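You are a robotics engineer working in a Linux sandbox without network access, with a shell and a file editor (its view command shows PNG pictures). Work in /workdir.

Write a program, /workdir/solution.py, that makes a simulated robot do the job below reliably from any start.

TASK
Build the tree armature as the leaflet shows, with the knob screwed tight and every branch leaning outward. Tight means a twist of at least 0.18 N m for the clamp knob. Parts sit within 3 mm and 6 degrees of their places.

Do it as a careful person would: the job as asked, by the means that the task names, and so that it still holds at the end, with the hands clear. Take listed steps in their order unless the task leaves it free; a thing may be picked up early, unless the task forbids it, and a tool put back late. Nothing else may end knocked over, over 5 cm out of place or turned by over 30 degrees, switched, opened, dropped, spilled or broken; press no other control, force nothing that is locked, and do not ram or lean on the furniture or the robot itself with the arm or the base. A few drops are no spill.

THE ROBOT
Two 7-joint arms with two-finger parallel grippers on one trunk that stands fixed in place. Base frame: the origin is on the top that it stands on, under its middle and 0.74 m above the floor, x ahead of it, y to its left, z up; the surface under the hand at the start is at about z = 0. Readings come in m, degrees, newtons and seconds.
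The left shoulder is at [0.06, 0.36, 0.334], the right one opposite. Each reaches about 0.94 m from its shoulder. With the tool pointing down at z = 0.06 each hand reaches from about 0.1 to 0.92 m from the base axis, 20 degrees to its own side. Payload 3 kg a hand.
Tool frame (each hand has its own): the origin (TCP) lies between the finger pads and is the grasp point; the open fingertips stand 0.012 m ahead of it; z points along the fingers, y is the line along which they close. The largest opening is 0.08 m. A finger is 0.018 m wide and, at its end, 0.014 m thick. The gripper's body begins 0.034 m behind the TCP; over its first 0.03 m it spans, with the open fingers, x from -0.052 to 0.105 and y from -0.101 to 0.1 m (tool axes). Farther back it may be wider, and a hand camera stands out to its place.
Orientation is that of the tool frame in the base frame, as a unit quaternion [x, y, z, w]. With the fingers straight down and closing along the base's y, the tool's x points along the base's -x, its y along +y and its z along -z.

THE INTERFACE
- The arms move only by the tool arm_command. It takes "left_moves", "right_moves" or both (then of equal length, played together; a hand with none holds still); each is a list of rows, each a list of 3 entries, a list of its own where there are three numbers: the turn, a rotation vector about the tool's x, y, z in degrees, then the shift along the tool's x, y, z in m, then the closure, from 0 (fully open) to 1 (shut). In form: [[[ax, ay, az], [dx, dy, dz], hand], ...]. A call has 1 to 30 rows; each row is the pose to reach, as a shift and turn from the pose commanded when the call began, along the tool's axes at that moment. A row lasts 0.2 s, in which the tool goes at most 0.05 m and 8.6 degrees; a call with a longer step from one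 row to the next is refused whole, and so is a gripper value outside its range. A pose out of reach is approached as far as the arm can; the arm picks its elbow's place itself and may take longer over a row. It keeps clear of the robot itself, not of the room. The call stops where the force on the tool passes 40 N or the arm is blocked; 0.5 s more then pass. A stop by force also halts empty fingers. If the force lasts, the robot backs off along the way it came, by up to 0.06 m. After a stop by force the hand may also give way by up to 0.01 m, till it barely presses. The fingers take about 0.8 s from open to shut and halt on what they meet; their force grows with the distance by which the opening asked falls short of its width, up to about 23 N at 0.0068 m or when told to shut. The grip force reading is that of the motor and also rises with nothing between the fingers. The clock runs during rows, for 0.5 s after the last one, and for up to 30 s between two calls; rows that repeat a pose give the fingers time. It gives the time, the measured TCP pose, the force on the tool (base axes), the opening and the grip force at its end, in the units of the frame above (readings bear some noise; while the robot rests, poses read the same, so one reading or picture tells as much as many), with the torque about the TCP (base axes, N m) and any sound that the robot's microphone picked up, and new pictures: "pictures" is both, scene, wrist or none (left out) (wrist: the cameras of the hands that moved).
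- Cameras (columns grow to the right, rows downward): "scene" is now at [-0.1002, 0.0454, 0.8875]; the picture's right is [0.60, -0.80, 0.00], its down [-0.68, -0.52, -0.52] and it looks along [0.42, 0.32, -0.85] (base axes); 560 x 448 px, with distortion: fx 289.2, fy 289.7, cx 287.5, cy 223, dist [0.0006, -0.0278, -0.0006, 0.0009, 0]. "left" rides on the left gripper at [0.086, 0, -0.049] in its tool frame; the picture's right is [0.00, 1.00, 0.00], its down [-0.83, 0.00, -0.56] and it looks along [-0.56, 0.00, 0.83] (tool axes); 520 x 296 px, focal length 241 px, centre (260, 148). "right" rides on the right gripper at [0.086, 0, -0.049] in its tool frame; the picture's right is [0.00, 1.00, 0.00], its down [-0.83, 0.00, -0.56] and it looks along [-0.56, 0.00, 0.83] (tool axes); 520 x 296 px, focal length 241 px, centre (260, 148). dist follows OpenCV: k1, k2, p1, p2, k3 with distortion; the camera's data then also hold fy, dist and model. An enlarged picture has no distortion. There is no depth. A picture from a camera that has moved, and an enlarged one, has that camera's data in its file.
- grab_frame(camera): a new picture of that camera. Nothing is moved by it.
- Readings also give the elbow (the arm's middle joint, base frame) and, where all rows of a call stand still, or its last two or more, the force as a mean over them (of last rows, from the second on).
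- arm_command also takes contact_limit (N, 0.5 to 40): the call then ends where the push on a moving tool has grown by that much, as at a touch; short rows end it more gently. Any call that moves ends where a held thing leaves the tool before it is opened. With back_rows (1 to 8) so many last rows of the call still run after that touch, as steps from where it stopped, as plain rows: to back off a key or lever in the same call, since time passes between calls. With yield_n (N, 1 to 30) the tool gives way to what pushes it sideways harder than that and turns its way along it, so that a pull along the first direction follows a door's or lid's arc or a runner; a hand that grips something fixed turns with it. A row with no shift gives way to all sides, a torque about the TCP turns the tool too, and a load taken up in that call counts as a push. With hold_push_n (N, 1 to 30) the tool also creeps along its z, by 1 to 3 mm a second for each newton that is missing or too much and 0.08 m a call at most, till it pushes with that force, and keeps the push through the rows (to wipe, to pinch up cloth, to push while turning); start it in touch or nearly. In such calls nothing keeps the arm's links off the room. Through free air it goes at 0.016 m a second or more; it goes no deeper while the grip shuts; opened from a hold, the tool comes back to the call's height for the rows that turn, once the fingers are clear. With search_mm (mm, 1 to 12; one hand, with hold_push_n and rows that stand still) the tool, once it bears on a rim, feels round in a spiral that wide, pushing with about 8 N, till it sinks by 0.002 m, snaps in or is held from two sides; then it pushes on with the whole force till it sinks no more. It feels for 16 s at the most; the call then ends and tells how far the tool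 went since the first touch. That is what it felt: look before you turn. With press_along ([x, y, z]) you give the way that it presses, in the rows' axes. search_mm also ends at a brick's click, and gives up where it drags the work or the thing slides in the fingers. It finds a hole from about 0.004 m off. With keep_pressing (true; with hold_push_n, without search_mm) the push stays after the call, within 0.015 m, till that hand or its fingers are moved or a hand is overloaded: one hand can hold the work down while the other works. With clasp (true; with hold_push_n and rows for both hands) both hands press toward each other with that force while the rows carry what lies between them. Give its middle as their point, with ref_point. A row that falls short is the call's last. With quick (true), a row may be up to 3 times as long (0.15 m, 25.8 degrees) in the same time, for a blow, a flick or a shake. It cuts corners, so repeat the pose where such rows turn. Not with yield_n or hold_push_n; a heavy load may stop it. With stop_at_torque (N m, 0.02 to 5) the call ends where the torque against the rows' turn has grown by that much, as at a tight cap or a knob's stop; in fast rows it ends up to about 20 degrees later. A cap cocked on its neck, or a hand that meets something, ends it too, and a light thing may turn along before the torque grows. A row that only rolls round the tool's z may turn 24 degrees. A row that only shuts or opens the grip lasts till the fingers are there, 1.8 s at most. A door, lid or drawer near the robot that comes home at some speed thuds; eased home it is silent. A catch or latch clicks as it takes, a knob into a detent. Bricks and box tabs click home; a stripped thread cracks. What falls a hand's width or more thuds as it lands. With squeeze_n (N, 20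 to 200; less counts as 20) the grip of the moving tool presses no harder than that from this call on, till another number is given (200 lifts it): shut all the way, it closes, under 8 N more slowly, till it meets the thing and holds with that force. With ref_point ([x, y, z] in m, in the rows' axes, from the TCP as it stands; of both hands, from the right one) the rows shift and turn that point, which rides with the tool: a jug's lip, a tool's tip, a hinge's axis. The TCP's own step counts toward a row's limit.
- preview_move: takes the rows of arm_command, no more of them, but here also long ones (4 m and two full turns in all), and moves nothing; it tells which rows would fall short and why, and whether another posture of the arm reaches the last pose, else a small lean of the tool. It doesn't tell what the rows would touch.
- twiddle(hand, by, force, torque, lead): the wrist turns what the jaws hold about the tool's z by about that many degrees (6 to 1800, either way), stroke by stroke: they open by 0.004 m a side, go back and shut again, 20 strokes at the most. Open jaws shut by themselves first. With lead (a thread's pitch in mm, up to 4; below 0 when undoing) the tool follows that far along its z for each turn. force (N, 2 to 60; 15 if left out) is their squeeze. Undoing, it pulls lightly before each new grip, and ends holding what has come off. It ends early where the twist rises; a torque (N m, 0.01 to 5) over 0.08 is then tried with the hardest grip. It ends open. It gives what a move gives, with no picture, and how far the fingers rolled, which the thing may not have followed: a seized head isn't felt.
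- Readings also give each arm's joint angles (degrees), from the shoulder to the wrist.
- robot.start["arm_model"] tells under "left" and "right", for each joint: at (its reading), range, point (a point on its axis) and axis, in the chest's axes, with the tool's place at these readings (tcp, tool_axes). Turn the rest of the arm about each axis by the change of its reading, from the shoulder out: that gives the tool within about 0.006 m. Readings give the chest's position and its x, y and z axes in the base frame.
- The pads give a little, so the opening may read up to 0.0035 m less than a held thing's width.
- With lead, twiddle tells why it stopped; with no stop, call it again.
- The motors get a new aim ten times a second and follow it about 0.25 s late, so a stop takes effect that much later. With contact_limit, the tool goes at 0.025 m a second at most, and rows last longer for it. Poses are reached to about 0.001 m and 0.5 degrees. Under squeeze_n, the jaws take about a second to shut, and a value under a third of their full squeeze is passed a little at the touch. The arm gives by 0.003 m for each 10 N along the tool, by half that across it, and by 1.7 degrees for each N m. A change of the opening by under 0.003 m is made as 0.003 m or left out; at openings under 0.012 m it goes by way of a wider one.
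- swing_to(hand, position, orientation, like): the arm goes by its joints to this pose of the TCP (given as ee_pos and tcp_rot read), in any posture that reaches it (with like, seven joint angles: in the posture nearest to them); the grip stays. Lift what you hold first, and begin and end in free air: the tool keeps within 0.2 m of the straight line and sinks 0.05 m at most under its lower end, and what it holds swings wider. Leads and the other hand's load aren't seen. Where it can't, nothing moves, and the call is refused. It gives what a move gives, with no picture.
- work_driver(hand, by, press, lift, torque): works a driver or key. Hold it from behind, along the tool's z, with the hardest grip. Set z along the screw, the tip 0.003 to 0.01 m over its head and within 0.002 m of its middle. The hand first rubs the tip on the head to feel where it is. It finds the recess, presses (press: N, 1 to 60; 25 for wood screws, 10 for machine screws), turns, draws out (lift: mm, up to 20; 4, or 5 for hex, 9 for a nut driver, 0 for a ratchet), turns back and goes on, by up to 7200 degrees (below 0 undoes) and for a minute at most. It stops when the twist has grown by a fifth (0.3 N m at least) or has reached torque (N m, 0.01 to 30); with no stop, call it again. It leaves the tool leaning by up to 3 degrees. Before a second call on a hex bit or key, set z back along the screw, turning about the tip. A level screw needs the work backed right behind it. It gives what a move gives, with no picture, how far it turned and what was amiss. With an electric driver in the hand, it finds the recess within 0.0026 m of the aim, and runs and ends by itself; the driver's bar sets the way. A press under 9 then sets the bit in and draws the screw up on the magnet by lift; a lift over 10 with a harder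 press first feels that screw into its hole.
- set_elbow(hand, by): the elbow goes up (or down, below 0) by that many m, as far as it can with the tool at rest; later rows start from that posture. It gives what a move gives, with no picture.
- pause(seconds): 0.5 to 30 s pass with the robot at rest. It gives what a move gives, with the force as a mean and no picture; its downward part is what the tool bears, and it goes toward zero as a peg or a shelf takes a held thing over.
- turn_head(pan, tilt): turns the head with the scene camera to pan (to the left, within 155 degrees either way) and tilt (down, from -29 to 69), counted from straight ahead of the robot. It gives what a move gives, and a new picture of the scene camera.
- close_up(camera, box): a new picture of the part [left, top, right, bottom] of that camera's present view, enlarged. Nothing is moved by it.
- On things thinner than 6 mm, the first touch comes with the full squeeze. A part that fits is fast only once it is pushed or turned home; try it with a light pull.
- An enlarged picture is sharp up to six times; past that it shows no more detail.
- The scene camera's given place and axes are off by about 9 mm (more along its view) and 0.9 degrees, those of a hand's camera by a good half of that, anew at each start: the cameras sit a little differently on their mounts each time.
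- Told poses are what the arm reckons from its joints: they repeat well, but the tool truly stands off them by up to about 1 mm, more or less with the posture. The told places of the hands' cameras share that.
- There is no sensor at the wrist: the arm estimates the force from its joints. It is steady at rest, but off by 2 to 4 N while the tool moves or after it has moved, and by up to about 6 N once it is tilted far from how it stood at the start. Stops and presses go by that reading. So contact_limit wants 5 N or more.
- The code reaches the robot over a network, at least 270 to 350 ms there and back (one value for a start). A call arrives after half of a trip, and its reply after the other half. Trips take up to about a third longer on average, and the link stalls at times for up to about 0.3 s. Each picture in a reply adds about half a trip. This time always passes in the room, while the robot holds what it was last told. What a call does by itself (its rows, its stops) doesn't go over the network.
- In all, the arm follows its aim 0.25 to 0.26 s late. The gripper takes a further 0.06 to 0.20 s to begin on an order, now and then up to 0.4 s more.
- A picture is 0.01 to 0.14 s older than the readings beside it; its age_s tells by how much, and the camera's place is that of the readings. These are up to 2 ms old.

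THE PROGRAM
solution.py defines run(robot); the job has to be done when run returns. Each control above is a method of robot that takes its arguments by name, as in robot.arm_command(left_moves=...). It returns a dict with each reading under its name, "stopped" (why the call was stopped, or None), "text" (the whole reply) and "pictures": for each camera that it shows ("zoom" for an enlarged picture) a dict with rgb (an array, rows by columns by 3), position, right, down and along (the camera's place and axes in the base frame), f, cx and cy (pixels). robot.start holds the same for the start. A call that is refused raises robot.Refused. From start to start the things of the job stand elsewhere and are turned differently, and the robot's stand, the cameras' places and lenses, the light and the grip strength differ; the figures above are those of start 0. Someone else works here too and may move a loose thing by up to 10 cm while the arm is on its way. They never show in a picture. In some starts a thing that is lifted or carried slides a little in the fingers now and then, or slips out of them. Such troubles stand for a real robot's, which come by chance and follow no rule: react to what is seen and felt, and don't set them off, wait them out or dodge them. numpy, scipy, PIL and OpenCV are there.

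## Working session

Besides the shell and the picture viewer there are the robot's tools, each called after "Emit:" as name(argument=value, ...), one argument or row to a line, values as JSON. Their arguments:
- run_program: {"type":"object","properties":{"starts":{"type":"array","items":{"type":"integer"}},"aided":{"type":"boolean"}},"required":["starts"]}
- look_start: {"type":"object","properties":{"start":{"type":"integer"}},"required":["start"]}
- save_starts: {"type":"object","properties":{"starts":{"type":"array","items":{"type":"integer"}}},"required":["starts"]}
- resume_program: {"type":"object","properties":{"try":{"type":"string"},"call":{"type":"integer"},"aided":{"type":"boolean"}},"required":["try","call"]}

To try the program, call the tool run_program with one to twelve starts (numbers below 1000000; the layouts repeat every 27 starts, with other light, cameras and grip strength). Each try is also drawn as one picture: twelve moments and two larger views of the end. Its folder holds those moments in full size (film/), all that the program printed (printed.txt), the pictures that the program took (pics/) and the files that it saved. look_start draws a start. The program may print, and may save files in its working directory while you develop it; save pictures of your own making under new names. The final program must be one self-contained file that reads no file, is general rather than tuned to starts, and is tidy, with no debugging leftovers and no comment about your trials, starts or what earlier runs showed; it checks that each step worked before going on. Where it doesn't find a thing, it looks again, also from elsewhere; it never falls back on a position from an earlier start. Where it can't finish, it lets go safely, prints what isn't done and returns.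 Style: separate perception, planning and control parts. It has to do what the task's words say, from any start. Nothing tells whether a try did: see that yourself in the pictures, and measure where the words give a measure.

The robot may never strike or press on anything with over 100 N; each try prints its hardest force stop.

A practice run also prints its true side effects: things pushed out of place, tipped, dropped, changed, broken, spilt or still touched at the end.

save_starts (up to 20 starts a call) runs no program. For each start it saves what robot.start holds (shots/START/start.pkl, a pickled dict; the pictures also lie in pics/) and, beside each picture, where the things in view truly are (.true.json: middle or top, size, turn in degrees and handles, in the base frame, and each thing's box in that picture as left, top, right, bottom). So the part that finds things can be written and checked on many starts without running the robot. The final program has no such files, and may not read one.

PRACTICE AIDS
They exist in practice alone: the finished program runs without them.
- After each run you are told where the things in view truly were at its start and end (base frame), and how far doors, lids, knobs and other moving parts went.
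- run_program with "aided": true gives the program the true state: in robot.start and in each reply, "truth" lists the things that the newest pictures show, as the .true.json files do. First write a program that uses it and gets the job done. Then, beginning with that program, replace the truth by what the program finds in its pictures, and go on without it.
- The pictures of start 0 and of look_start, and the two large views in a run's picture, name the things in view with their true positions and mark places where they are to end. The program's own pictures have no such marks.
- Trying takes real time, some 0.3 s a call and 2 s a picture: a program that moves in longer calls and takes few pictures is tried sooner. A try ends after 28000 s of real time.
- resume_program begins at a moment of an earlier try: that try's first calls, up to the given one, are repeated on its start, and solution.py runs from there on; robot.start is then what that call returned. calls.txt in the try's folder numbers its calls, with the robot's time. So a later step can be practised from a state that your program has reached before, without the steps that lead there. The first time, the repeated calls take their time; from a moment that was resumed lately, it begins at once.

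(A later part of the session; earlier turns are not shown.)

```bash
cd /workdir; cat src/a_geometry.py src/b_models.py
```

```text
"""Builds the tree armature: post, rings, hubs, spacer, knob and branches.

Lengths are in mm and poses are 4 x 4 matrices in the base frame. The file has
six parts: geometry, models, perception, planning, control and the job itself.
"""
import functools
import itertools

import cv2
import numpy as np
from scipy.spatial.transform import Rotation

X, Y, Z = np.eye(3)


# ------------------------------------------------------------------ geometry

def first(pair):
    return pair[0]


def frame(position=(0, 0, 0), rotation=np.eye(3)):
    pose = np.zeros(np.shape(position)[:-1] + (4, 4)) + np.eye(4)
    pose[..., :3, :3], pose[..., :3, 3] = rotation, position
    return pose


def shift(x=0.0, y=0.0, z=0.0):
    return frame((x, y, z))


def turn(axis, degrees):
    return frame(rotation=spin(axis, np.radians(degrees)))


def spin(axis, angle):
    """Rotation matrices about one axis, for one angle or an array of them (radians)."""
    cross = np.cross(np.eye(3), axis)
    angle = np.asarray(angle)[..., None, None]
    return np.eye(3) + np.sin(angle) * cross + (1 - np.cos(angle)) * (cross @ cross)


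def inverse(pose):
    return np.linalg.inv(pose)


def apply(pose, points):
    return np.asarray(points) @ pose[:3, :3].T + pose[:3, 3]


def unit(vectors):
    return vectors / np.maximum(np.linalg.norm(vectors, axis=-1, keepdims=True), 1e-9)


def nudge(step):
    """The pose change for a shift (mm) and a rotation vector (degrees), or for several such rows."""
    return frame(step[..., :3], Rotation.from_rotvec(step[..., 3:], degrees=True).as_matrix())


def difference(start, goal):
    """Shift and rotation vector that lead from one pose to another, in the first one's axes."""
    change = inverse(start) @ goal
    return np.r_[change[:3, 3], Rotation.from_matrix(change[:3, :3]).as_rotvec(degrees=True)]


def distance(a, b):
    return np.linalg.norm(a[:3, 3] - b[:3, 3])


def raised(pose, height):
    return shift(z=height) @ pose


def heading(pose):
    return np.degrees(np.arctan2(pose[1, 0], pose[0, 0]))


def lean(pose):
    return np.degrees(np.arccos(np.clip(pose[2, 2], -1, 1)))


def pointing_down(x, y, z, yaw):
    """A tool pose with the fingers down and the camera towards the given direction."""
    return shift(x, y, z) @ turn(Z, yaw) @ turn(X, 180)


# -------------------------------------------------------------------- models

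def rectangle(length, width):
    return np.array([(1, 1), (-1, 1), (-1, -1), (1, -1)]) * (length / 2, width / 2)


def circle(diameter, count=36):
    angles = np.arange(count) * 2 * np.pi / count
    return np.c_[np.cos(angles), np.sin(angles)] * diameter / 2


def level(outline, z):
    return np.c_[outline, np.full(len(outline), z)]


class Shape:
    """Convex solids, and sample points along the edges that a camera can see.

    A row of `samples` holds a point, the edge's direction, the normals of the two faces
    that meet there and the point at which its visibility is tested. A smooth edge lies
    on a round wall and shows only where it is the outline. Each counts up to a range.
    """

    def __init__(self, spacing=2.5):
        self.spacing, self.range = spacing, np.inf
        self.samples, self.smooth, self.ranges = np.zeros((0, 5, 3)), np.zeros(0, bool), np.zeros(0)
        self.planes, self.first_planes, self.solids = np.zeros((0, 4)), [], []
        self.corners, self.middle, self.radius = np.zeros((0, 3)), np.zeros(3), 0.0

    def edge(self, a, b, one, other, smooth=False, offset=0):
        count = max(1, round(np.linalg.norm(b - a) / self.spacing) - 1)
        points = np.linspace(a, b, count + 2)[1:-1]
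        rows = np.stack(np.broadcast_arrays(points, unit(b - a), one, other, points + offset), 1)
        self.samples = np.concatenate([self.samples, rows])
        self.smooth, self.ranges = np.r_[self.smooth, [smooth] * count], np.r_[self.ranges, [self.range] * count]

    def prism(self, outline, low, high, place=np.eye(4), edges=('foot', 'wall', 'top'), solid=True):
        foot, top = apply(place, level(outline, low)), apply(place, level(outline, high))
        up = place[:3, 2]
        walls = unit(np.cross(np.roll(foot, -1, 0) - foot, up))
        for i in range(len(outline)):
            if 'foot' in edges:
                self.edge(foot[i - 1], foot[i], walls[i - 1], -up)
            if 'top' in edges:
                self.edge(top[i - 1], top[i], walls[i - 1], up)
            if 'wall' in edges:
                self.edge(foot[i], top[i], walls[i - 1], walls[i], smooth=len(outline) > 8)
        if solid:
            self.solid(foot, top)
        return self

    def solid(self, foot, top):
        up = unit(top[0] - foot[0])
        normals = np.vstack([unit(np.cross(np.roll(foot, -1, 0) - foot, up)), up, -up])
        self.first_planes.append(len(self.planes))
        self.planes = np.vstack([self.planes, np.c_[normals, (normals * np.vstack([foot, top[0], foot[0]])).sum(1)]])
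        self.solids.append(np.vstack([foot, top]))
        self.corners = np.vstack(self.solids)
        self.middle = (self.corners.min(0) + self.corners.max(0)) / 2
        self.radius = np.linalg.norm(self.corners - self.middle, axis=1).max()

    def join(self, other, place):
        samples = other.samples @ place[:3, :3].T
        samples[:, ::4] += place[:3, 3]
        self.samples = np.concatenate([self.samples, samples])
        self.smooth, self.ranges = np.r_[self.smooth, other.smooth], np.r_[self.ranges, other.ranges]
        for corners in other.solids:
            self.solid(*np.split(apply(place, corners), 2))

    def hole(self, mouth, z, bore=None, depth=0.0, up=Z):
        """The rim of a hole in the face at height z and, below it, the end of its chamfer."""
        rim = level(mouth, z)
        for i in range(len(rim)):
            self.edge(rim[i - 1], rim[i], up, up)
            if bore is not None:
                inner = level(bore, z - depth * up[2])
                self.edge(inner[i - 1], inner[i], up, up, offset=depth * up)
        return self

    def socket(self, outer, mouth, bore, low, high, at=(0, 0)):
        self.prism(rectangle(outer, outer) + at, low, high)
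        return self.hole(rectangle(mouth, mouth) + at, high, rectangle(bore, bore) + at, (mouth - bore) / 2)

    def gap(self, points):
        """About how far points lie outside the nearest solid."""
        heights = points @ self.planes[:, :3].T - self.planes[:, 3]
        return np.maximum.reduceat(heights, self.first_planes, axis=1).min(1)

    def hides(self, points, eye):
        """Which points are hidden from the eye by one of the solids."""
        inside = self.planes[:, 3] - 0.15 - points @ self.planes[:, :3].T
        slope = unit(eye - points) @ self.planes[:, :3].T
        reach = inside / np.where(np.abs(slope) < 1e-9, 1e-9, slope)
        enter = np.maximum.reduceat(np.where(slope < 0, reach, -np.inf), self.first_planes, axis=1)
        leave = np.minimum.reduceat(np.where(slope < 0, np.inf, reach), self.first_planes, axis=1)
        ahead = enter < np.linalg.norm(eye - points, axis=1)[:, None]
        return ((enter < leave) & (leave > 0.3) & ahead).any(1)

    def shown_to(self, eye):
        """Which of the edge samples an eye can see."""
        points, _, one, other, probes = np.moveaxis(self.samples, 1, 0)
        facing = [((eye - points) * normal).sum(1) > 0 for normal in (one, other)]
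        shown = np.where(self.smooth, facing[0] != facing[1], facing[0] | facing[1])
        shown &= np.linalg.norm(eye - points, axis=1) < self.ranges
        shown[shown] = ~self.hides(probes[shown], eye)
        return shown


class Kind:
    """A sort of thing: its shape, how it is spotted from above and how it is gripped.

    `inside` and `outside` are points that do and don't show its colour. It looks the same
    after a turn by `symmetry` degrees. `rests` are the turns in which it lies after a fall.
    """

    def __init__(self, shape, colour=None, inside=(), outside=(), symmetry=360, grips=(), rests=(np.eye(4),)):
        self.shape, self.colour, self.symmetry, self.grips = shape, colour, symmetry, grips
        self.inside, self.outside = np.array(inside, float), np.array(outside, float)
        self.rests = [raised(rest, -apply(rest, shape.corners)[:, 2].min(initial=0)) for rest in rests]

    def resting(self, pose):
        """The pose of resting on the table that is nearest to a pose."""
        rests = [rest @ turn(Z, angle) for rest in self.rests for angle in range(0, 360, self.symmetry or 360)]
        rest = max(rests, key=lambda rest: rest[2, :3] @ pose[2, :3])
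        rest = turn(Z, heading(pose @ inverse(rest))) @ rest
        return shift(*(apply(pose, self.shape.middle) - apply(rest, self.shape.middle))[:2]) @ rest

    def settled(self, pose, tolerance=4):
        """The pose made exact if it is about one of resting on the table, else None."""
        rest, corners = self.resting(pose), self.shape.corners
        return rest if np.abs(apply(pose, corners) - apply(rest, corners)).max() < tolerance else None


class Grip:
    """A tool pose in a thing's frame, the thing's width there, the jaws' opening round it
    and a price for choosing it."""

    def __init__(self, pose, width, cost=0.0, opening=None):
        self.pose, self.width, self.cost = pose, width, cost
        self.opening = opening or min(2 * width, width + 18, 80)

    def variant(self, tilt, narrow):
        """The grip leaning about its closing line, with the fingertips no deeper than before."""
        lift = 12 * np.cos(np.radians(tilt)) + 9 * abs(np.sin(np.radians(tilt))) - 12
        cost = self.cost + (tilt / 22) ** 2 + (tilt < 0) + 2 * narrow
        return Grip(self.pose @ shift(z=-lift) @ turn(Y, tilt), self.width, cost, narrow and self.width + 7)


def grips_round(z, width, step, first=0, cost=0.0):
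    return [Grip(pointing_down(0, 0, z, yaw), width, cost) for yaw in range(first, 360, step)]


def side_grips(place, width, cost=0.0):
    """Grips for a square rod that has fallen over, from each of its sides."""
    return [Grip(place @ turn(Z, side) @ frame((0, 14 + extra - width / 2, 0), np.c_[-Z, X, -Y]),
                 width, 3.5 + cost + extra, width + 13) for side in range(0, 360, 90) for extra in (0, 2)]


def square_ring(side):
    corners = rectangle(side, side)
    return np.vstack([corners, (corners + np.roll(corners, 1, 0)) / 2])


def make_board():
    shape = Shape(7).prism(rectangle(169.4, 169.4), 0, 20).prism(rectangle(90, 90), 20, 24, edges=('top',))
    shape.spacing = 2.5
    shape.socket(25.6, 19.6, 16.3, 24, 45)
    inside = np.vstack([square_ring(110), square_ring(155)])
    outside = np.vstack([square_ring(70), square_ring(205)])
    return Kind(shape, 'wood', level(inside, 20), level(outside, 20), 90, grips_round(44, 25.6, 90))


def make_post():
    square = rectangle(15.7, 15.7)
    shape = Shape().prism(square, 0, 20.2).prism(rectangle(28, 28), 20.2, 24.2)
    shape.prism(circle(8, 12), 141.2, 152.8, edges=('wall', 'top'))
    shape.prism(square, 24.2, 141.2, edges=('top',))
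    shape.spacing = 5
    shape.prism(square, 24.2, 141.2, edges=('wall',), solid=False)
    grips = grips_round(125, 16, 90)
    for z, cost in ((105, 0), (125, 1), (65, 2)):
        grips += side_grips(shift(z=z), 16, cost)
    return Kind(shape, 'grey', np.outer(range(5, 140, 10), Z), symmetry=90, grips=grips, rests=[turn(Y, 93)])


def make_ring(diameter):
    shape = Shape().prism(circle(diameter), 1, 15, edges=('foot', 'wall')).hole(circle(diameter - 2), 16)
    shape.spacing = 1.5
    shape.hole(rectangle(19.2, 19.2), 16, rectangle(16.6, 16.6), 1.3)
    inside, outside = circle(diameter - 7, 16), np.vstack([circle(diameter + 10, 16), circle(4, 6)])
    return Kind(shape, 'brown', level(inside, 16), level(outside, 16), 90, grips_round(17, diameter, 30))


def make_hub(colour, count, radius, grips):
    shape = Shape().socket(26, 19.2, 16.6, 0, 20)
    inside = [square_ring(22)]
    for at in circle(2 * radius, count):
        shape.socket(18, 12.5, 10, 0, 20, at)
        arm = rectangle(radius - 22, 10) + (radius / 2 + 2, 0)
        shape.prism(arm, 0, 13.5, turn(Z, np.degrees(np.arctan2(at[1], at[0]))), ('top',) if count > 2 else ())
        inside += [square_ring(14) + at, [at * 0.55]]
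    inside = np.vstack(inside)
    around = np.vstack([circle(size, 24) for size in (44, 64, 84, 2 * radius + 36)])
    outside = around[np.abs(shape.gap(level(around, 10)) - 12) < 6]
    return Kind(shape, colour, level(inside, 18), level(outside, 18), 360 // count, grips)


def make_spacer():
    shape = Shape().socket(24, 19.2, 16.6, 0, 30)
    inside = np.vstack([square_ring(18), square_ring(8)])
    grips = grips_round(24, 24, 90) + side_grips(shift(z=20), 24)
    return Kind(shape, 'dark', level(inside, 26), level(circle(46, 16), 26), 90, grips, [np.eye(4), turn(Y, 90)])


def make_knob():
    shape = Shape().prism(circle(22.5, 24), 0, 8, edges=('foot', 'wall')).prism(circle(30), 8, 20)
    shape.hole(circle(8, 16), 20)
    inside = np.vstack([circle(23, 12), circle(10, 4)])
    return Kind(shape, 'dark', level(inside, 16), level(circle(44, 16), 16), 0, grips_round(19, 30, 30))


def make_branch(pieces, holds):
    """A square rod that bends towards +x; a piece is its length and its angle from upright.

    Standing, it is gripped from above at one of the holds; lying, from the side that is up.
    """
    shape, start, inside = Shape(), np.zeros(3), []
    grips = [Grip(pointing_down(x, 0, z, 0), 9, 2 * i) for i, (x, z) in enumerate(holds)]
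    for i, (length, angle) in enumerate(pieces):
        place = frame(start) @ turn(Y, angle)
        shape.spacing = 1.3
        shape.prism(rectangle(9, 9), 0, length, place, ('foot',) * (i == 0) + ('top',) * (i == len(pieces) - 1))
        shape.spacing = 3
        shape.prism(rectangle(9, 9), 0, length, place, ('wall',), solid=False)
        start = apply(place, length * Z)
        inside += [apply(place, share * length * Z) for share in (0.1, 0.3, 0.5, 0.7, 0.9)]
        grips += side_grips(place @ shift(z=length - 17), 9, 0 if i else 2)
    shape.spacing, shape.range = 1, 170
    shape.prism(rectangle(9, 9), 0, 1, edges=('foot',), solid=False)
    return Kind(shape, 'grey', inside, grips=grips, rests=[turn(X, 90), turn(X, -90)])


def make_holder():
    shape = Shape(7).prism(rectangle(280, 73), 0, 22)
    along = np.arange(-130, 131, 20)
    inside = [(u, v) for u in along for v in (-28, 28)]
    outside = [(u, v) for u in along for v in (-50, 50)] + [(u, v) for u in (-152, 152) for v in range(-25, 26, 10)]
    return Kind(shape, 'brown', level(inside, 22), level(outside, 22), 180)


def make_leaflet():
    """A sheet on a stand, facing -y. It is spotted by the boards that are printed on it."""
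    sheet = shift(y=-96.5) @ turn(X, 63)
    shape = Shape(5)
    side = np.array([(-96.5, 0), (96.5, 0), (96.5, 200), (40, 268)])
    shape.prism(side, -210, 210, frame(rotation=np.c_[Y, Z, X]), edges=())
    shape.prism(rectangle(420, 297) + (0, 148.5), -1, 0, sheet, ('top',), solid=False)
    for patch in ([(112, 29), (188, 29), (188, 106), (112, 106)], [(5, 44), (59, 20), (97, 52), (48, 73)],
                  [(-198, 191), (-143, 169), (-102, 200), (-158, 222)]):
        shape.prism(np.array(patch), -1, 0, sheet, ('top',), solid=False)
    inside = {40: (-160, -70, -28, 25, 78, 122, 178), 92: (122, 135, 165, 178), 174: (-75, -22, 22, 78, 124, 172)}
    outside = {40: (-105, -3, 103, 198), 92: (-180, -120, -95, -5, 10, 95, 198), 174: (-195, -102, 0, 103, 195)}
    inside, outside = (apply(sheet, [(u, v, 0) for v in rows for u in rows[v]]) for rows in (inside, outside))
    return Kind(shape, 'wood', inside, outside)


def make_fingers(opening):
    """The two fingers in the tool's frame, a little oversize."""
    shape = Shape()
    for side in (1, -1):
        for width, thick, out, low, high in ((20, 16, 7.5, -13, 13), (24, 20, 16, -36, -10)):
            shape.prism(rectangle(width, thick) + (0, side * (opening / 2 + out)), low, high, edges=())
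    return shape


BOARD, HOLDER, LEAFLET, POST = make_board(), make_holder(), make_leaflet(), make_post()
RINGS = [make_ring(diameter) for diameter in (58, 48, 38)]
FOUR_WAY_HUB = make_hub('green', 4, 43, grips_round(18, 36.5, 90, 45))
TWO_WAY_HUB = make_hub('yellow', 2, 26, grips_round(18, 26, 180) + grips_round(18, 70, 180, 90, cost=2))
SPACER, KNOB = make_spacer(), make_knob()
LONG_BRANCH = make_branch([(43, 0), (45.5, 58), (39, 29)], holds=[(12, 50), (28, 61)])
SHORT_BRANCH = make_branch([(43, 0), (40.4, 40)], holds=[(10, 55)])


class Thing:
    """One thing. It rides with its carrier, if it has one. Its pose is None while unknown.

    `missed_at` are the poses in which it was missed since it was last gripped, `likely` those
    in which it may end if it slips, and `views` the pictures in which it was found again.
    """

    def __init__(self, name, kind, carrier=None, local=None):
        self.name, self.kind, self.shape = name, kind, kind.shape
        self.carrier, self.local = carrier, local
        self.missed_at, self.likely, self.views = [], [], []

    @property
    def pose(self):
        if self.carrier is None:
            return self.local
        return None if self.carrier.pose is None else self.carrier.pose @ self.local

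    @pose.setter
    def pose(self, pose):
        self.local = pose if self.carrier is None else inverse(self.carrier.pose) @ pose

    @property
    def middle(self):
        return apply(self.pose, self.shape.middle)

    @property
    def corners(self):
        return apply(self.pose, self.shape.corners)

    @property
    def root(self):
        """The thing on the table that this one stands on, or itself."""
        return self.carrier.root if isinstance(self.carrier, Thing) else self

    def rides_on(self, other):
        return self is other or (isinstance(self.carrier, Thing) and self.carrier.rides_on(other))

    def hand_to(self, carrier):
        pose, self.carrier = self.pose, carrier
        self.pose = pose

    def lose(self):
        if self.pose is not None:
            self.missed_at.append(self.pose)
            self.carrier = self.local = None

    def gap(self, points):
        return self.shape.gap(apply(inverse(self.pose), points))
```

```bash
cd /workdir; cat src/c_perception.py
```

```text
# ---------------------------------------------------------------- perception

ON_TABLE = np.array([1, 1, 0, 0, 0, 1.0])
STANDING_SLACK = np.array([3, 3, 1, 0.1, 0.1, 3])
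FALLEN_SLACK = np.array([8, 8, 12, 16, 16, 10.0])
SEATED_SLACK = np.array([0.7, 0.7, 0.8, 1.5, 1.5, 2.5])
POST_SLACK = np.array([0.4, 0.4, 0.4, 1.2, 1.2, 1.2])
HELD_SLACK = np.array([0.5, 0.8, 3, 0.7, 0.8, 2])
SURE = 0.55
MAP_CELL = 3
MAP_X, MAP_Y = np.meshgrid(np.arange(0, 750, MAP_CELL), np.arange(-300, 870, MAP_CELL))


def edge_maps(image):
    """Edge strength from 0 to 1, in one map for each of eight directions of the normal."""
    dx, dy = (cv2.Sobel(image, cv2.CV_32F, i, 1 - i, scale=1 / 8) for i in (1, 0))
    xx, xy, yy = (cv2.GaussianBlur(p.sum(2), (0, 0), 1) for p in (dx * dx, dx * dy, dy * dy))
    angles = np.arange(8, dtype=np.float32)[:, None, None] * np.pi / 4
    across = np.sqrt(np.maximum((xx - yy) * np.cos(angles) + 2 * xy * np.sin(angles), 0))
    return across / (across + 0.04 + 0.3 * np.sqrt(xx + yy))


def thin_edge_maps(image, grain):
    """Like edge_maps, but only one pixel wide, and with faint edges counting almost in full."""
    def moved(picture, offset):
        return cv2.warpAffine(picture, np.c_[np.eye(2), offset], picture.shape[1::-1])

    gradient = np.stack([cv2.Sobel(image, cv2.CV_32F, i, 1 - i, scale=1 / 8) for i in (1, 0)], -1)
    maps = []
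    for normal in circle(2, 16)[:8].astype(np.float32):
        along = normal[::-1] * np.float32((-1, 1))
        slope = sum(moved(gradient @ normal, step * along) for step in (-1.5, 0, 1.5)) / 3
        slope = np.linalg.norm(slope, axis=2)
        height = np.maximum(slope - grain - 0.7 * np.linalg.norm(gradient @ along, axis=2), 0)
        maps.append((slope >= np.maximum(moved(slope, normal), moved(slope, -normal))) * height / (height + 0.03))
    return np.array(maps, np.float32)


def edge_channel(normals):
    return np.round(np.arctan2(normals[..., 1], normals[..., 0]) / np.pi * 8).astype(int) % 8


class Camera:
    """A hand's camera: its pose on the tool, its lens, and the table's colour as it sees it."""

    def __init__(self, picture, tool):
        axes = Rotation.from_matrix(np.c_[picture['right'], picture['down'], picture['along']]).as_matrix()
        self.mount = inverse(tool) @ frame(1000 * np.array(picture['position']), axes)
        self.f, self.centre = picture['f'], np.array([picture['cx'], picture['cy']])
        self.size = np.array(picture['rgb'].shape[1::-1])
        self.white = None

    def box(self, tool, points):
        """The part of the picture to enlarge so that it shows the points, or all of it."""
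        middle, half = self.size / 2, self.size / 2
        if points is not None:
            local = apply(inverse(tool @ self.mount), points)
            pixels = np.clip(local[:, :2] / np.maximum(local[:, 2:], 1) * self.f + self.centre, 0, self.size)
            half = half * np.clip(((np.ptp(pixels, axis=0) + 30) / self.size).max(), 0.3, 1)
            middle = np.clip((pixels.min(0) + pixels.max(0)) / 2, half, self.size - half)
        return [int(round(value)) for value in (*(middle - half), *(middle + half))]


class View:
    """One picture, with the pose of the tool that carried the camera."""

    def __init__(self, picture, camera, tool, opening):
        self.camera, self.tool = camera, tool
        self.f, self.centre = picture['f'], np.array([picture['cx'], picture['cy']]) - 0.5
        self.image = cv2.GaussianBlur(np.log(picture['rgb'].astype(np.float32) + 10), (0, 0), 0.8)
        self.size = np.array(self.image.shape[1::-1])
        self.fingers = Thing('fingers', Kind(make_fingers(opening)), None, tool)
        self.grain = np.median(np.linalg.norm(np.diff(self.image, axis=1), axis=2))
        self.edges = edge_maps(self.image)

    @property
    def pose(self):
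        return self.tool @ self.camera.mount

    def thin_edges(self):
        return thin_edge_maps(self.image, self.grain)

    def project(self, points):
        local = apply(inverse(self.pose), points)
        return local[..., :2] / np.maximum(local[..., 2:], 1) * self.f + self.centre

    def covers(self, pixels, border=3):
        return ((pixels > border) & (pixels < self.size - 1 - border)).all(-1)

    def scale(self, point):
        """Pixels per mm at a point."""
        return self.f / max(apply(inverse(self.pose), point)[2], 30)

    def colour(self, name):
        """Where the picture shows a colour, judged against the table."""
        red, green, blue = np.moveaxis(self.image - self.camera.white, 2, 0)
        warm, yellow = red - green, green - blue
        if name == 'dark':
            around = cv2.morphologyEx(green, cv2.MORPH_CLOSE, np.ones((51, 51)))
            return (green < around - 0.5) & (green < -0.55) & (np.abs(warm) < 0.12) & (yellow < 0.1)
        return {'green': warm < -0.15,
                'grey': (np.abs(warm) < 0.1) & (np.abs(yellow) < 0.12),
                'yellow': (yellow > 0.42) & (warm > 0),
                'brown': (warm > 0.13) & (yellow > 0.13) & (yellow < 2.2 * warm),
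                'wood': (warm > 0.02) & (yellow > 0.09) & (yellow > 1.55 * warm) & (yellow < 0.5)}[name]

    def clear(self, things=(), height=0):
        """Where neither the fingers nor these things hide what lies at a height."""
        mask = np.ones(self.size[::-1], np.uint8)
        for thing in [self.fingers, *things]:
            for solid in thing.shape.solids:
                corners = apply(thing.pose, solid)
                if corners[:, 2].max() > height - 3:
                    pixels = self.project(np.maximum(corners, (-np.inf, -np.inf, height)))
                    hull = cv2.convexHull(np.clip(pixels, -3000, 3000).round().astype(np.int32))
                    cv2.fillConvexPoly(mask, hull, 0)
                    cv2.polylines(mask, [hull], True, 0, 24 if thing is self.fingers else 3)
        return mask

    def sample(self, picture, points):
        """A picture's values at a grid of points in the room."""
        return cv2.remap(picture.astype(np.float32), self.project(points).astype(np.float32), None, cv2.INTER_LINEAR)

    def weight(self, points, things):
        """How well the view shows a level grid of points: the steeper the better."""
        steep = unit(self.pose[:3, 3] - points)[..., 2] ** 3
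        return steep * self.sample(self.clear(things, points[0, 0, 2]), points)


def table_colour(views):
    return np.median(np.vstack([view.image[view.clear() > 0] for view in views]), axis=0)


def visible_samples(view, shape, pose, others):
    """The shape's edge samples that the view shows: their points and directions."""
    eye = view.pose[:3, 3]
    points, directions, _, _, probes = np.moveaxis(shape.samples, 1, 0)
    seen = shape.shown_to(apply(inverse(pose), eye)) & view.covers(view.project(apply(pose, points)))
    sight = apply(pose, shape.middle) - eye
    for thing in [view.fingers, *others]:
        nearest = eye + sight * np.clip((thing.middle - eye) @ sight / (sight @ sight), 0, 1)
        if np.linalg.norm(thing.middle - nearest) < thing.shape.radius + shape.radius:
            back = inverse(thing.pose)
            seen[seen] = ~thing.shape.hides(apply(back @ pose, probes[seen]), apply(back, eye))
    return points[seen], directions[seen]


def linearise(view, pose, samples, pivot):
    """Pixels and edge normals of samples, and how the pixels move with a nudge of the pivot."""
    points, directions = apply(pose, samples[0]), samples[1] @ pose[:3, :3].T
    pixels = view.project(points)
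    normals = unit(view.project(points + 0.1 * directions) - pixels)[:, ::-1] * (1, -1)
    axes, arms = pivot[:3, :3].T, points - pivot[:3, 3]
    moves = [*axes, *(np.radians(np.cross(axis, arms)) for axis in axes)]
    return pixels, normals, np.stack([(view.project(points + 0.01 * m) - pixels) / 0.01 for m in moves], -1)


def nearest_edges(view, pixels, normals, spread, length):
    """Offset (pixels) and strength of the likeliest edge of that length along each normal."""
    offsets = np.arange(-np.ceil(2.5 * spread) - 2, np.ceil(2.5 * spread) + 2.1, 0.5)
    profile = 0
    for side in np.linspace(-length / 2, length / 2, 5):
        at = (pixels + side * normals[:, ::-1] * (1, -1))[:, None] + offsets[:, None] * normals[:, None]
        profile = profile + cv2.remap(view.image, at.astype(np.float32), None, cv2.INTER_CUBIC,
                                      borderMode=cv2.BORDER_REPLICATE) / 5
    slope, offsets = np.linalg.norm(profile[:, 2:] - profile[:, :-2], axis=2), offsets[2:-2]
    before, here, after = slope[:, :-2], slope[:, 1:-1], slope[:, 2:]
    height = np.maximum(here - view.grain, 0)
    strength = ((here >= before) & (here > after)) * height / (height + 0.04)
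    best = np.arange(len(pixels)), (strength * np.exp(-0.5 * (offsets / spread) ** 2)).argmax(1)
    fine = 0.25 * (before - after)[best] / np.minimum((before - 2 * here + after)[best], -1e-9)
    return offsets[best[1]] + np.clip(fine, -0.3, 0.3), strength[best]


def edge_equations(view, pose, samples, pivot, spread):
    """Weighted linear equations for the nudge that lays the samples on the picture's edges."""
    pixels, normals, motion = linearise(view, pose, samples, pivot)
    scale = view.scale(apply(pose, samples[0].mean(0)))
    spread *= max(1, 0.25 * scale)
    offsets, strength = nearest_edges(view, pixels, normals, spread, max(4, 1.8 * scale))
    weight = strength / (1 + (offsets / spread) ** 2) / np.hypot(spread, 0.2 * scale)
    support = np.clip(4 * strength - 0.4, 0, 1) * (np.abs(offsets) < 0.8 + 0.15 * scale)
    return np.einsum('ni,nij->nj', normals, motion) * weight[:, None], offsets * weight, support


def coarse_search(view, pose, samples, pivot, slack):
    """The nudge, within the slack, that lays the most samples on edges of their direction."""
    every = 1 + len(samples[0]) // 160
    pixels, normals, motion = linearise(view, pose, (samples[0][::every], samples[1][::every]), pivot)
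    _, sizes, ways = np.linalg.svd((motion * slack).reshape(-1, 6) / np.sqrt(len(pixels)), full_matrices=False)
    cell = max(1.5, np.prod(5 * np.maximum(sizes[:3], 1)) ** (1 / 3) / 19)
    ticks = [np.arange(-int(2.5 * s / cell), int(2.5 * s / cell) + 1) * cell / max(s, 1e-6) for s in sizes[:3]]
    grid = np.stack(np.meshgrid(*ticks), -1).reshape(-1, 3)
    grid = grid[(grid ** 2).sum(1) < 7.5]
    steps = grid @ ways[:3] * slack
    moved = (pixels + (steps @ motion.reshape(-1, 6).T).reshape(len(steps), -1, 2)).round().astype(int)
    moved = np.clip(moved, 0, view.size - 1)
    maps = view.edges
    if cell > 2:
        maps = np.array([cv2.GaussianBlur(m, (0, 0), 0.4 * cell) for m in maps])
    scores = maps[edge_channel(normals), moved[..., 1], moved[..., 0]].mean(1) * (1 - 0.015 * (grid ** 2).sum(1))
    return steps[scores.argmax()], cell


class Match:
    """A fitted pose, the share of its edge samples that the picture bears out, and their number."""

    def __init__(self, pose, support=0.0, count=0):
        self.pose, self.support, self.count = pose, support, count


def fit(views, shape, guess, slack, others=(), pivot=None):
    """Fits a shape to pictures. The slack is the guess's likely error in the pivot's axes."""
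    pivot = frame(guess[:3, 3]) if pivot is None else pivot
    slack = np.maximum(slack, 1e-3)
    local, total = inverse(pivot) @ guess, np.zeros(6)
    for spread in (None, 2.0, 1.5, 1.2, 1.0, 1.0):
        moved = pivot @ nudge(total)
        if spread in (None, 2.0, 1.2):
            shown = {view: visible_samples(view, shape, moved @ local, others) for view in views}
            shown = {view: samples for view, samples in shown.items() if len(samples[0]) >= 12}
            if not shown:
                return Match(guess)
        if spread is None:
            best = max(shown, key=lambda view: len(shown[view][0]))
            total, cell = coarse_search(best, guess, shown[best], pivot, slack)
            continue
        equations = [edge_equations(view, moved @ local, samples, frame(moved[:3, 3], pivot[:3, :3]),
                                    max(spread, 0.6 * cell)) for view, samples in shown.items()]
        rows, offsets, support = map(np.concatenate, zip(*equations))
        cell /= 2
        total = total + np.linalg.solve(rows.T @ rows + np.diag(slack ** -2), rows.T @ offsets - total / slack ** 2)
    return Match(pivot @ nudge(total) @ local, support.mean(), len(offsets))


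def edge_scores(view, maps, shape, poses):
    """For each of many poses of a shape, the mean of the edge maps along its edges that face the camera."""
    chosen = np.random.default_rng(0).permutation(np.flatnonzero(np.isinf(shape.ranges)))[:120]
    points, directions, *normals, _ = np.moveaxis(shape.samples[chosen], 1, 0)
    local = inverse(view.pose) @ poses
    turns = local[:, :3, :3].transpose(0, 2, 1)
    points, directions = points @ turns + local[:, None, :3, 3], directions @ turns
    one, other = (np.einsum('psi,psi->ps', points, normal @ turns) < 0 for normal in normals)
    shown = np.where(shape.smooth[chosen], one != other, one | other)
    rays = points[..., :2] / np.maximum(points[..., 2:], 1)
    pixels = np.clip((rays * view.f + view.centre).round(), 0, view.size - 1).astype(int)
    channels = (edge_channel(directions[..., :2] - rays * directions[..., 2:]) + 4) % 8
    return (maps[channels, pixels[..., 1], pixels[..., 0]] * shown).sum(1) / (shown.sum(1) + 1)


def explore(views, shape, guess, others):
    """Searches all round a rough guess for the pose, however it leans, that lies best on the views' edges."""
    random, middle = np.random.default_rng(0), apply(guess, shape.middle)
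    masks = [view.clear(others, apply(guess, shape.corners)[:, 2].max() + 10) for view in views]
    steps = np.zeros((1, 6))
    for blur, reaches in ((2.5, (1, 0.6)), (1.8, (0.45, 0.3)), (1.2, (0.2, 0.14)), (0.7, (0.1, 0.06))):
        maps = []
        for view, mask in zip(views, masks):
            spread = max(0.7, blur * view.scale(middle))
            blurred = np.sqrt([spread * cv2.GaussianBlur(m, (0, 0), spread) for m in view.thin_edges])
            maps.append(np.where(mask, blurred, blurred.mean()))
        for reach in reaches:
            parent, one, other = steps[random.integers(len(steps), size=(3, 600))]
            children = parent + 0.4 * (one - other) + reach * FALLEN_SLACK * random.normal(size=parent.shape)
            steps = np.vstack([steps, children])
            poses = frame(middle) @ nudge(steps) @ frame(-middle) @ guess
            scores = sum(edge_scores(view, edges, shape, poses) for view, edges in zip(views, maps))
            steps = steps[np.argsort(-scores)[:40]]
    return poses[scores.argmax()]


def free_fits(views, kind, guess, others):
    """Fits of a part that may lie in any way: near a guess, all round it, and flat on the table."""
    def merit(view):
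        return len(visible_samples(view, shape, guess, others)[0]) * view.scale(apply(guess, shape.middle))

    def polish(pose, slack):
        return fit(views, shape, pose, slack, others, frame(apply(pose, shape.middle)))

    shape = kind.shape
    views = sorted(views, key=merit)[-4:]
    matches = [polish(pose, FALLEN_SLACK / 6) for pose in (guess, explore(views, shape, guess, others))]
    flat = kind.settled(matches[-1].pose, 12)
    return matches + ([] if flat is None else [polish(flat, ON_TABLE)])


def adjust(sightings, things):
    """Refines the cameras' mounts and the poses of things on the table, all together.

    A sighting is a view, a thing and its match in that view.
    """
    cameras = list(dict.fromkeys(view.camera for view, _, _ in sightings))
    unknowns = cameras + list(dict.fromkeys(thing for _, thing, _ in sightings))
    slack = np.concatenate([(5, 5, 5, 0.6, 0.6, 0.6) if u in cameras else 20 * ON_TABLE + 0.01 for u in unknowns])
    total = np.zeros(len(slack))
    seen = [inverse(view.pose) @ match.pose for view, _, match in sightings]
    samples = [visible_samples(view, thing.shape, match.pose, [t for t in things if t is not thing])
               for view, thing, match in sightings]
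    for spread in (None, None, 2.0, 1.5, 1.2, 1.0, 1.0):
        normal, right = np.diag(slack ** -2), -total / slack ** 2
        for (view, thing, _), local, points in zip(sightings, seen, samples):
            if spread is None:
                pixels, normals, motion = linearise(view, thing.pose, points, thing.pose)
                offsets = ((view.project(apply(view.pose @ local, points[0])) - pixels) * normals).sum(1) / 3
                rows = np.einsum('ni,nij->nj', normals, motion) / 3
            else:
                rows, offsets, _ = edge_equations(view, thing.pose, points, thing.pose, spread)
            between = inverse(thing.pose) @ view.pose
            carry = np.array([difference(np.eye(4), between @ nudge(-0.01 * e) @ inverse(between))
                              for e in np.eye(6)]).T / 0.01
            rows = np.hstack([rows @ carry, rows])
            at = np.concatenate([6 * unknowns.index(u) + np.arange(6) for u in (view.camera, thing)])
            normal[np.ix_(at, at)] += rows.T @ rows
            right[at] += rows.T @ offsets
        step = np.linalg.solve(normal, right)
        total += step
        for unknown, change in zip(unknowns, step.reshape(-1, 6)):
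            if unknown in cameras:
                unknown.mount = unknown.mount @ nudge(change)
            else:
                unknown.pose = unknown.pose @ nudge(change)


def top_view(views, colour, height, others):
    """A map of the table: which share of the views show the colour at that height."""
    points = np.dstack([MAP_X, MAP_Y, np.full(MAP_X.shape, height)])
    weights = np.array([view.weight(points, others) for view in views])
    return (weights * [view.sample(view.colour(colour), points) for view in views]).sum(0) / (weights.sum(0) + 0.02)


def peaks(found, count, least, apart):
    """The best of rows (score, x, y, yaw) that lie apart, as scores and poses."""
    poses = []
    while len(poses) < count and len(found) and found[:, 0].max() > least:
        score, x, y, yaw = found[found[:, 0].argmax()]
        poses.append((score, shift(x, y) @ turn(Z, yaw)))
        found = found[np.hypot(found[:, 1] - x, found[:, 2] - y) > apart]
    return poses


def spot(views, kind, others, count):
    """The likeliest poses of a kind of thing on the table, by its coloured pattern."""
    points = np.vstack([kind.inside, kind.outside])
    weights = np.r_[[1 / len(kind.inside)] * len(kind.inside), [-1 / len(kind.outside)] * len(kind.outside)]
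    heights, layer = np.unique(points[:, 2].round(), return_inverse=True)
    maps = np.array([top_view(views, kind.colour, height, others) for height in heights])
    size = np.linalg.norm(points[:, :2], axis=1).max()
    stride = 1 + int(size / 70)
    cells = stride * np.argwhere(maps[layer[0], ::stride, ::stride] > 0.3)
    found = []
    for yaw in np.arange(0, max(kind.symmetry, 1), min(15, 500 / size)):
        offsets = np.round(apply(turn(Z, yaw), points)[:, 1::-1] / MAP_CELL).astype(int)
        at = np.clip((cells - offsets[0])[:, None] + offsets, 0, np.array(MAP_X.shape) - 1)
        scores = maps[layer, at[..., 0], at[..., 1]] @ weights
        found.append(np.c_[scores, (cells - offsets[0])[:, ::-1] * MAP_CELL + (MAP_X[0, 0], MAP_Y[0, 0]),
                           np.full(len(cells), yaw)])
    return peaks(np.vstack(found), count, 0.25, 0.7 * size)


def outline_maps(views, height, others):
    """Maps of the edges on the table at a height, twice as fine as the colour maps."""
    xs, ys = (cv2.resize(grid.astype(np.float32), None, fx=2, fy=2) for grid in (MAP_X, MAP_Y))
    points = np.dstack([xs, ys, np.full(xs.shape, height)])
    weights = [cv2.erode(view.weight(points, others), np.ones((3, 3))) for view in views]
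    maps = sum(edge_maps(view.sample(view.image, points)) * weight for view, weight in zip(views, weights))
    return np.array([cv2.GaussianBlur(m, (0, 0), 0.8) for m in maps / (sum(weights) + 0.05)], np.float32)


def spot_outline(views, shape, rest, near, others):
    """The likeliest poses of a shape that lies in a given way, by its edges from above."""
    rest = shift(*-apply(rest, shape.middle)[:2]) @ rest
    samples = shape.samples[shape.shown_to(apply(inverse(rest), 2000 * Z))]
    samples = samples[::1 + len(samples) // 80]
    margin = int(2 * shape.radius / MAP_CELL) + 2
    maps = outline_maps(views, np.median(apply(rest, samples[:, 0])[:, 2]), others)
    maps, (rows, columns) = np.pad(maps, [(0, 0), (margin, margin), (margin, margin)]), MAP_X.shape
    yaws, scores = np.arange(0, 360, 5), []
    for yaw in yaws:
        pose = turn(Z, yaw) @ rest
        cells = np.round(2 * apply(pose, samples[:, 0])[:, :2] / MAP_CELL + 0.5).astype(int) + margin
        channels = edge_channel(np.cross(samples[:, 1] @ pose[:3, :3].T, Z))
        scores.append(sum(maps[channel, row::2, column::2][:rows, :columns]
                          for channel, (column, row) in zip(channels, cells)) / len(samples))
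    worth = np.max(scores, 0) / (1 + np.hypot(MAP_X - near[0], MAP_Y - near[1]) / 1000)
    found = np.dstack([worth, MAP_X, MAP_Y, yaws[np.argmax(scores, 0)]]).reshape(-1, 4)
    return [(score, pose @ rest) for score, pose in peaks(found, 2, 0.1, 12)]
```

```bash
cd /workdir; cat src/c2_scene.py src/d1_kinematics.py
```

```text
def best_fit(view, kind, guess, slack, others):
    """Fits a thing on the table; where its outline hides its turn, every turn is tried."""
    pivot = frame(apply(guess, kind.shape.middle))
    if (kind not in RINGS and kind is not SPACER) or lean(guess) > 45:
        return fit([view], kind.shape, guess, slack, others, pivot)
    slack = np.r_[slack[:5], 6]
    matches = [fit([view], kind.shape, guess @ turn(Z, angle), slack, others, pivot) for angle in range(0, 90, 15)]
    return max(matches, key=lambda match: match.support)


def sightings_of(views, thing, slack, others, most):
    """Fits a thing in the views that show it best, and gives the sightings and their support."""
    def merit(view):
        shown = len(visible_samples(view, thing.shape, thing.pose, others)[0])
        return shown * view.scale(thing.middle) * unit(view.pose[:3, 3] - thing.middle)[2]

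    merits = np.array([merit(view) for view in views])
    chosen = [views[i] for i in np.argsort(-merits)[:most] if merits[i] > 0.2 * merits.max()]
    sightings = [(view, thing, best_fit(view, thing.kind, thing.pose, slack, others)) for view in chosen]
    sightings.sort(key=lambda sighting: -sighting[2].support)
    support = np.mean([match.support for _, _, match in sightings[:2]] or 0)
    return [s for s in sightings if s[2].support > 0.4 and distance(s[2].pose, sightings[0][2].pose) < 25], support


class Scene:
    """The things of the job, and where they are believed to be."""

    def __init__(self):
        self.board, self.holder = Thing('board', BOARD), Thing('holder', HOLDER)
        self.leaflet, self.spacer, self.knob = Thing('leaflet', LEAFLET), Thing('spacer', SPACER), Thing('knob', KNOB)
        self.rings = [Thing(f'{size} ring', kind) for size, kind in zip(('large', 'medium', 'small'), RINGS)]
        self.lower_hub, self.upper_hub = Thing('four-way hub', FOUR_WAY_HUB), Thing('two-way hub', TWO_WAY_HUB)
        self.post = Thing('post', POST, self.holder, shift(116.3, -8.5, 5))
        slots = [shift(38 * i - 120, -9, 5) @ turn(Z, 90) @ turn(Y, 3) for i in range(6)]
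        self.long_branches = [Thing('long branch', LONG_BRANCH, self.holder, slot) for slot in slots[:4]]
        self.short_branches = [Thing('short branch', SHORT_BRANCH, self.holder, slot) for slot in slots[4:]]
        self.small_parts = [*self.rings, self.lower_hub, self.upper_hub, self.spacer, self.knob]
        self.branches = self.long_branches + self.short_branches
        self.things = [self.board, self.leaflet, self.holder, *self.small_parts, self.post, *self.branches]

    def known(self, *without):
        return [thing for thing in self.things if thing.pose is not None and thing not in without]

    def missing(self):
        return [thing for thing in self.things if thing.local is None]

    def group(self, base):
        """A thing with all that it carries: the members, and their joint shape."""
        members, shape = [thing for thing in self.things if thing.rides_on(base)], Shape()
        for member in members:
            shape.join(member.shape, inverse(base.pose) @ member.pose)
        return members, shape

    def identify(self, views, thing, least, error=3, most=4):
        """Finds a missing thing on the table, apart from the known ones. Gives its sightings, if any."""
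        best, best_worth, others = [], 0, self.known(thing)
        free = [(score, pose) for score, pose in spot(views, thing.kind, others, 12)
                if all(other.gap([pose[:3, 3] + 8 * Z])[0] > 6 for other in others)]
        for score, pose in free[:4]:
            if score + 1 > best_worth:
                thing.pose = pose
                sightings, support = sightings_of(views, thing, error * ON_TABLE, self.known(thing), most)
                if support > least and score + support > best_worth:
                    best, best_worth = sightings, score + support
        thing.pose = best[0][2].pose if best else None
        if best and any(other.carrier is thing for other in self.things):
            self.orient(views, thing)
            best, _ = sightings_of(views, thing, ON_TABLE, self.known(thing), most)
        return best

    def orient(self, views, base):
        """Tells by what a thing carries which way round it stands."""
        members, shape = self.group(base)
        matches = [fit(views, shape, pose, (6, 2, 0, 0, 0, 1), self.known(*members), pose)
                   for pose in (base.pose @ turn(Z, angle) for angle in range(0, 360, base.kind.symmetry))]
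        base.pose = max(matches, key=lambda match: match.support).pose

    def doubt(self, views, part, pose):
        """What speaks against a fallen part's pose: its colour, its place, or that it was missed there."""
        others, kind = self.known(part), part.kind
        inside, outline = apply(pose, kind.inside), apply(pose, part.shape.samples[:, 0])
        coloured = np.sort([view.sample(view.colour(kind.colour), inside[None]).mean() for view in views])
        sunken = np.min([other.gap(inside) for other in others if other is not self.post], axis=0) < -1
        floating = min(outline[:, 2].min(), *(other.gap(outline).min() for other in others))
        strayed = np.linalg.norm((pose - part.missed_at[0])[:2, 3])
        return (0.4 * max(0.7 - coloured[-2:].mean(), 0) + 0.4 * sunken.mean() + max(strayed - 200, 0) / 2000
                + max(floating - 3, -outline[:, 2].min() - 2, 0) / 40 + 0.04 * (kind.settled(pose) is None)
                + 0.08 * sum(distance(pose, missed) < 8 for missed in part.missed_at))

    def weigh(self, views, part, guess):
        """The best pose of a fallen part round a guess, after its worth."""
        rated = [(match.support * (match.count > 0.4 * len(part.shape.samples)) - self.doubt(views, part, match.pose),
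                  match.pose) for match in free_fits(views, part.kind, guess, self.known(part))]
        return max(rated, key=first)

    def recover(self, views, part, least):
        """Finds a part that has fallen or been moved, however and on whatever it lies."""
        others, kind, near = self.known(), part.kind, part.missed_at[0][:3, 3]
        guesses = part.likely + part.missed_at
        for rest, ground in itertools.product(kind.rests, (0, 22, 45)):
            guesses += [pose for _, pose in spot_outline(views, kind.shape, raised(rest, ground), near, others)]
        if kind.outside.size:
            guesses += [pose @ turn(Z, angle) for _, pose in spot(views, kind, others, 2) for angle in (0, 45)]
        rated = sorted((self.weigh(views, part, pose) for pose in guesses), key=first)[-3:]
        worth, pose = max(rated + [self.weigh(views, part, pose) for _, pose in rated], key=first)
        if worth > least:
            part.pose, part.views = pose, list(views)

    def calibrate(self, views):
        """Finds all things in views from all round, and corrects the cameras' mounts by them."""
        for camera in {view.camera for view in views}:
            camera.white = table_colour([view for view in views if view.camera is camera])
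        sightings = self.identify(views, self.board, 0.4, error=6, most=8)
        if sightings:
            adjust(sightings, [self.board])
            sightings, _ = sightings_of(views, self.board, 2 * ON_TABLE, [], 8)
        sightings += self.find(views, 0.4)
        sure = [sighting for sighting in sightings if sighting[1] is not self.leaflet]
        if sure:
            adjust(sure, self.known())

    def find(self, views, least):
        """Looks for the missing things, and gives the sightings of those that stand as at first."""
        sightings = []
        for thing in self.missing():
            if not thing.missed_at or thing in (self.board, self.holder):
                sightings += self.identify(views, thing, least)
            elif len(views) > 2:
                self.recover(views, thing, least)
        return sightings

    def shows(self, view, thing):
        return len(visible_samples(view, thing.shape, thing.pose, self.known(thing))[0]) >= 30

    def refit(self, view, thing, slack, pivot=None, whole=False):
        """Corrects a thing's pose from a view, and tells whether the view bears it out."""
        members, shape = self.group(thing) if whole else ([thing], thing.shape)
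        others, best, least = self.known(*members), None, 0
        for widening in (1, 2, 4):
            if thing.carrier is None and not whole:
                match = best_fit(view, thing.kind, thing.pose, widening * slack, others)
            else:
                match = fit([view], shape, thing.pose, widening * slack, others, pivot)
            if match.support > SURE and match.support - 0.08 * widening > least:
                best, least = match.pose, match.support - 0.08 * widening
            if least > 0.65:
                break
        if best is not None:
            thing.pose = best
        return best is not None

    def verify(self, view, thing):
        """Refits a thing with the freedom that its way of standing leaves it."""
        if thing.carrier is None:
            if thing.views:
                thing.views.append(view)
                _, thing.pose = self.weigh(thing.views, thing, thing.pose)
            settled = thing.kind.settled(thing.pose)
            if settled is None:
                return self.refit(view, thing, SEATED_SLACK)
            thing.pose = settled
            return self.refit(view, thing, STANDING_SLACK, whole=thing is self.holder)
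        if thing is self.post:
            return self.refit(view, thing, POST_SLACK, thing.pose @ shift(z=20), whole=True)
        return self.refit(view, thing, SEATED_SLACK)

# ------------------------------------------------------------------ planning

def angle_about(axis, u, v):
    """The angle that turns u towards v about the axis."""
    return np.arctan2(np.cross(u, v) @ axis, (u * v).sum(-1) - (u @ axis) * (v @ axis))


def two_angles(a, b, u, v, branch):
    """Angles about a and b such that turning u about b, then about a, gives v."""
    ab, normal = a @ b, np.cross(a, b)
    middle = (((v @ a) - ab * (u @ b))[:, None] * a + ((u @ b) - ab * (v @ a))[:, None] * b) / (1 - ab ** 2)
    with np.errstate(invalid='ignore'):
        middle += (branch * np.sqrt((u * u).sum(-1) - (middle * middle).sum(-1)))[:, None] * unit(normal)
    return angle_about(a, middle, v), angle_about(b, u, middle)


def rotate(rotations, vectors):
    return (rotations @ vectors[..., None])[..., 0]


class Kinematics:
    """An arm with a ball shoulder and crossing wrist axes. Joint angles are in degrees."""

    def __init__(self, start, side):
        model = start['arm_model'][side]
        chest = frame(1000 * np.array(start['chest position']), np.array(start['chest axes']).T)
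        axes = Rotation.from_matrix(np.array(model['tool_axes']).T).as_matrix()
        self.rest = np.array(model['at'], float)
        self.low, self.high = np.array(model['range'], float).T
        self.points = apply(chest, 1000 * np.array(model['point']))
        self.axes = unit(np.array(model['axis']) @ chest[:3, :3].T)
        self.tool = chest @ frame(1000 * np.array(model['tcp']), axes)
        self.shoulder = self.points[0]

    def forward(self, postures):
        """Joint points (n, 7, 3) and tool poses (n, 4, 4) of several postures."""
        angles = np.radians(np.atleast_2d(postures) - self.rest)
        poses = np.tile(np.eye(4), (len(angles), 1, 1))
        joints = []
        for axis, point, angle in zip(self.axes, self.points, angles.T):
            joints.append(poses[:, :3, :3] @ point + poses[:, :3, 3])
            poses[:, :3, :3] = poses[:, :3, :3] @ spin(axis, angle)
            poses[:, :3, 3] = joints[-1] - poses[:, :3, :3] @ point
        return np.stack(joints, 1), poses @ self.tool

    def postures(self, goal):
        """All postures that reach a tool pose, swept over the angle of the last joint."""
        a, (shoulder, _, _, elbow, wrist, _, flange) = self.axes, self.points
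        rolls = np.radians(np.arange(self.low[6], self.high[6], 2.0) - self.rest[6])
        q7, wrist_side, shoulder_side = (g.ravel() for g in np.meshgrid(rolls, (1, -1), (1, -1)))
        change = goal @ inverse(self.tool)
        whole = change[:3, :3] @ spin(a[6], -q7)
        reach = apply(change, flange) + whole @ (wrist - flange) - shoulder
        fore, upper = wrist - elbow, shoulder - elbow
        lengths = np.linalg.norm(fore), np.linalg.norm(upper)
        with np.errstate(invalid='ignore'):
            bend = np.arccos((fore @ fore + upper @ upper - (reach * reach).sum(-1)) / (2 * np.prod(lengths)))
        folded = angle_about(a[3], fore, upper)
        q4 = folded - np.sign(folded) * bend
        back = rotate(whole.transpose(0, 2, 1), -reach)
        q5, q6 = two_angles(a[4], a[5], back, spin(a[3], -q4) @ upper - fore, wrist_side)
        ball = whole @ (spin(a[3], q4) @ spin(a[4], q5) @ spin(a[5], q6)).transpose(0, 2, 1)
        q1, q2 = two_angles(a[0], a[1], np.tile(a[2], (len(q7), 1)), ball @ a[2], shoulder_side)
        last = (spin(a[0], q1) @ spin(a[1], q2)).transpose(0, 2, 1) @ ball
        q3 = angle_about(a[2], a[1], last @ a[1])
        found = np.degrees(np.c_[q1, q2, q3, q4, q5, q6, q7]) + self.rest
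        found = (found - self.low) % 360 + self.low
        return found[((found > self.low + 2) & (found < self.high - 2)).all(1)]

    def strain(self, postures):
        """How awkward postures are: near a joint's limit, twisted, or with the arm stretched."""
        margin = np.minimum(postures - self.low, self.high - postures)
        margin[:, 3] = np.minimum(2 * margin[:, 3], postures[:, 3] - 30)
        twist = (postures[:, 2] / 90) ** 2 + (postures[:, 4] / 70) ** 2
        return 2 * np.maximum(24 / np.maximum(margin, 0.5) - 1, 0).sum(1) + twist

    def roll_axis(self, tool):
        """The axis of the last joint, with the tool in this pose."""
        return (tool @ inverse(self.tool))[:3, :3] @ self.axes[6]
```

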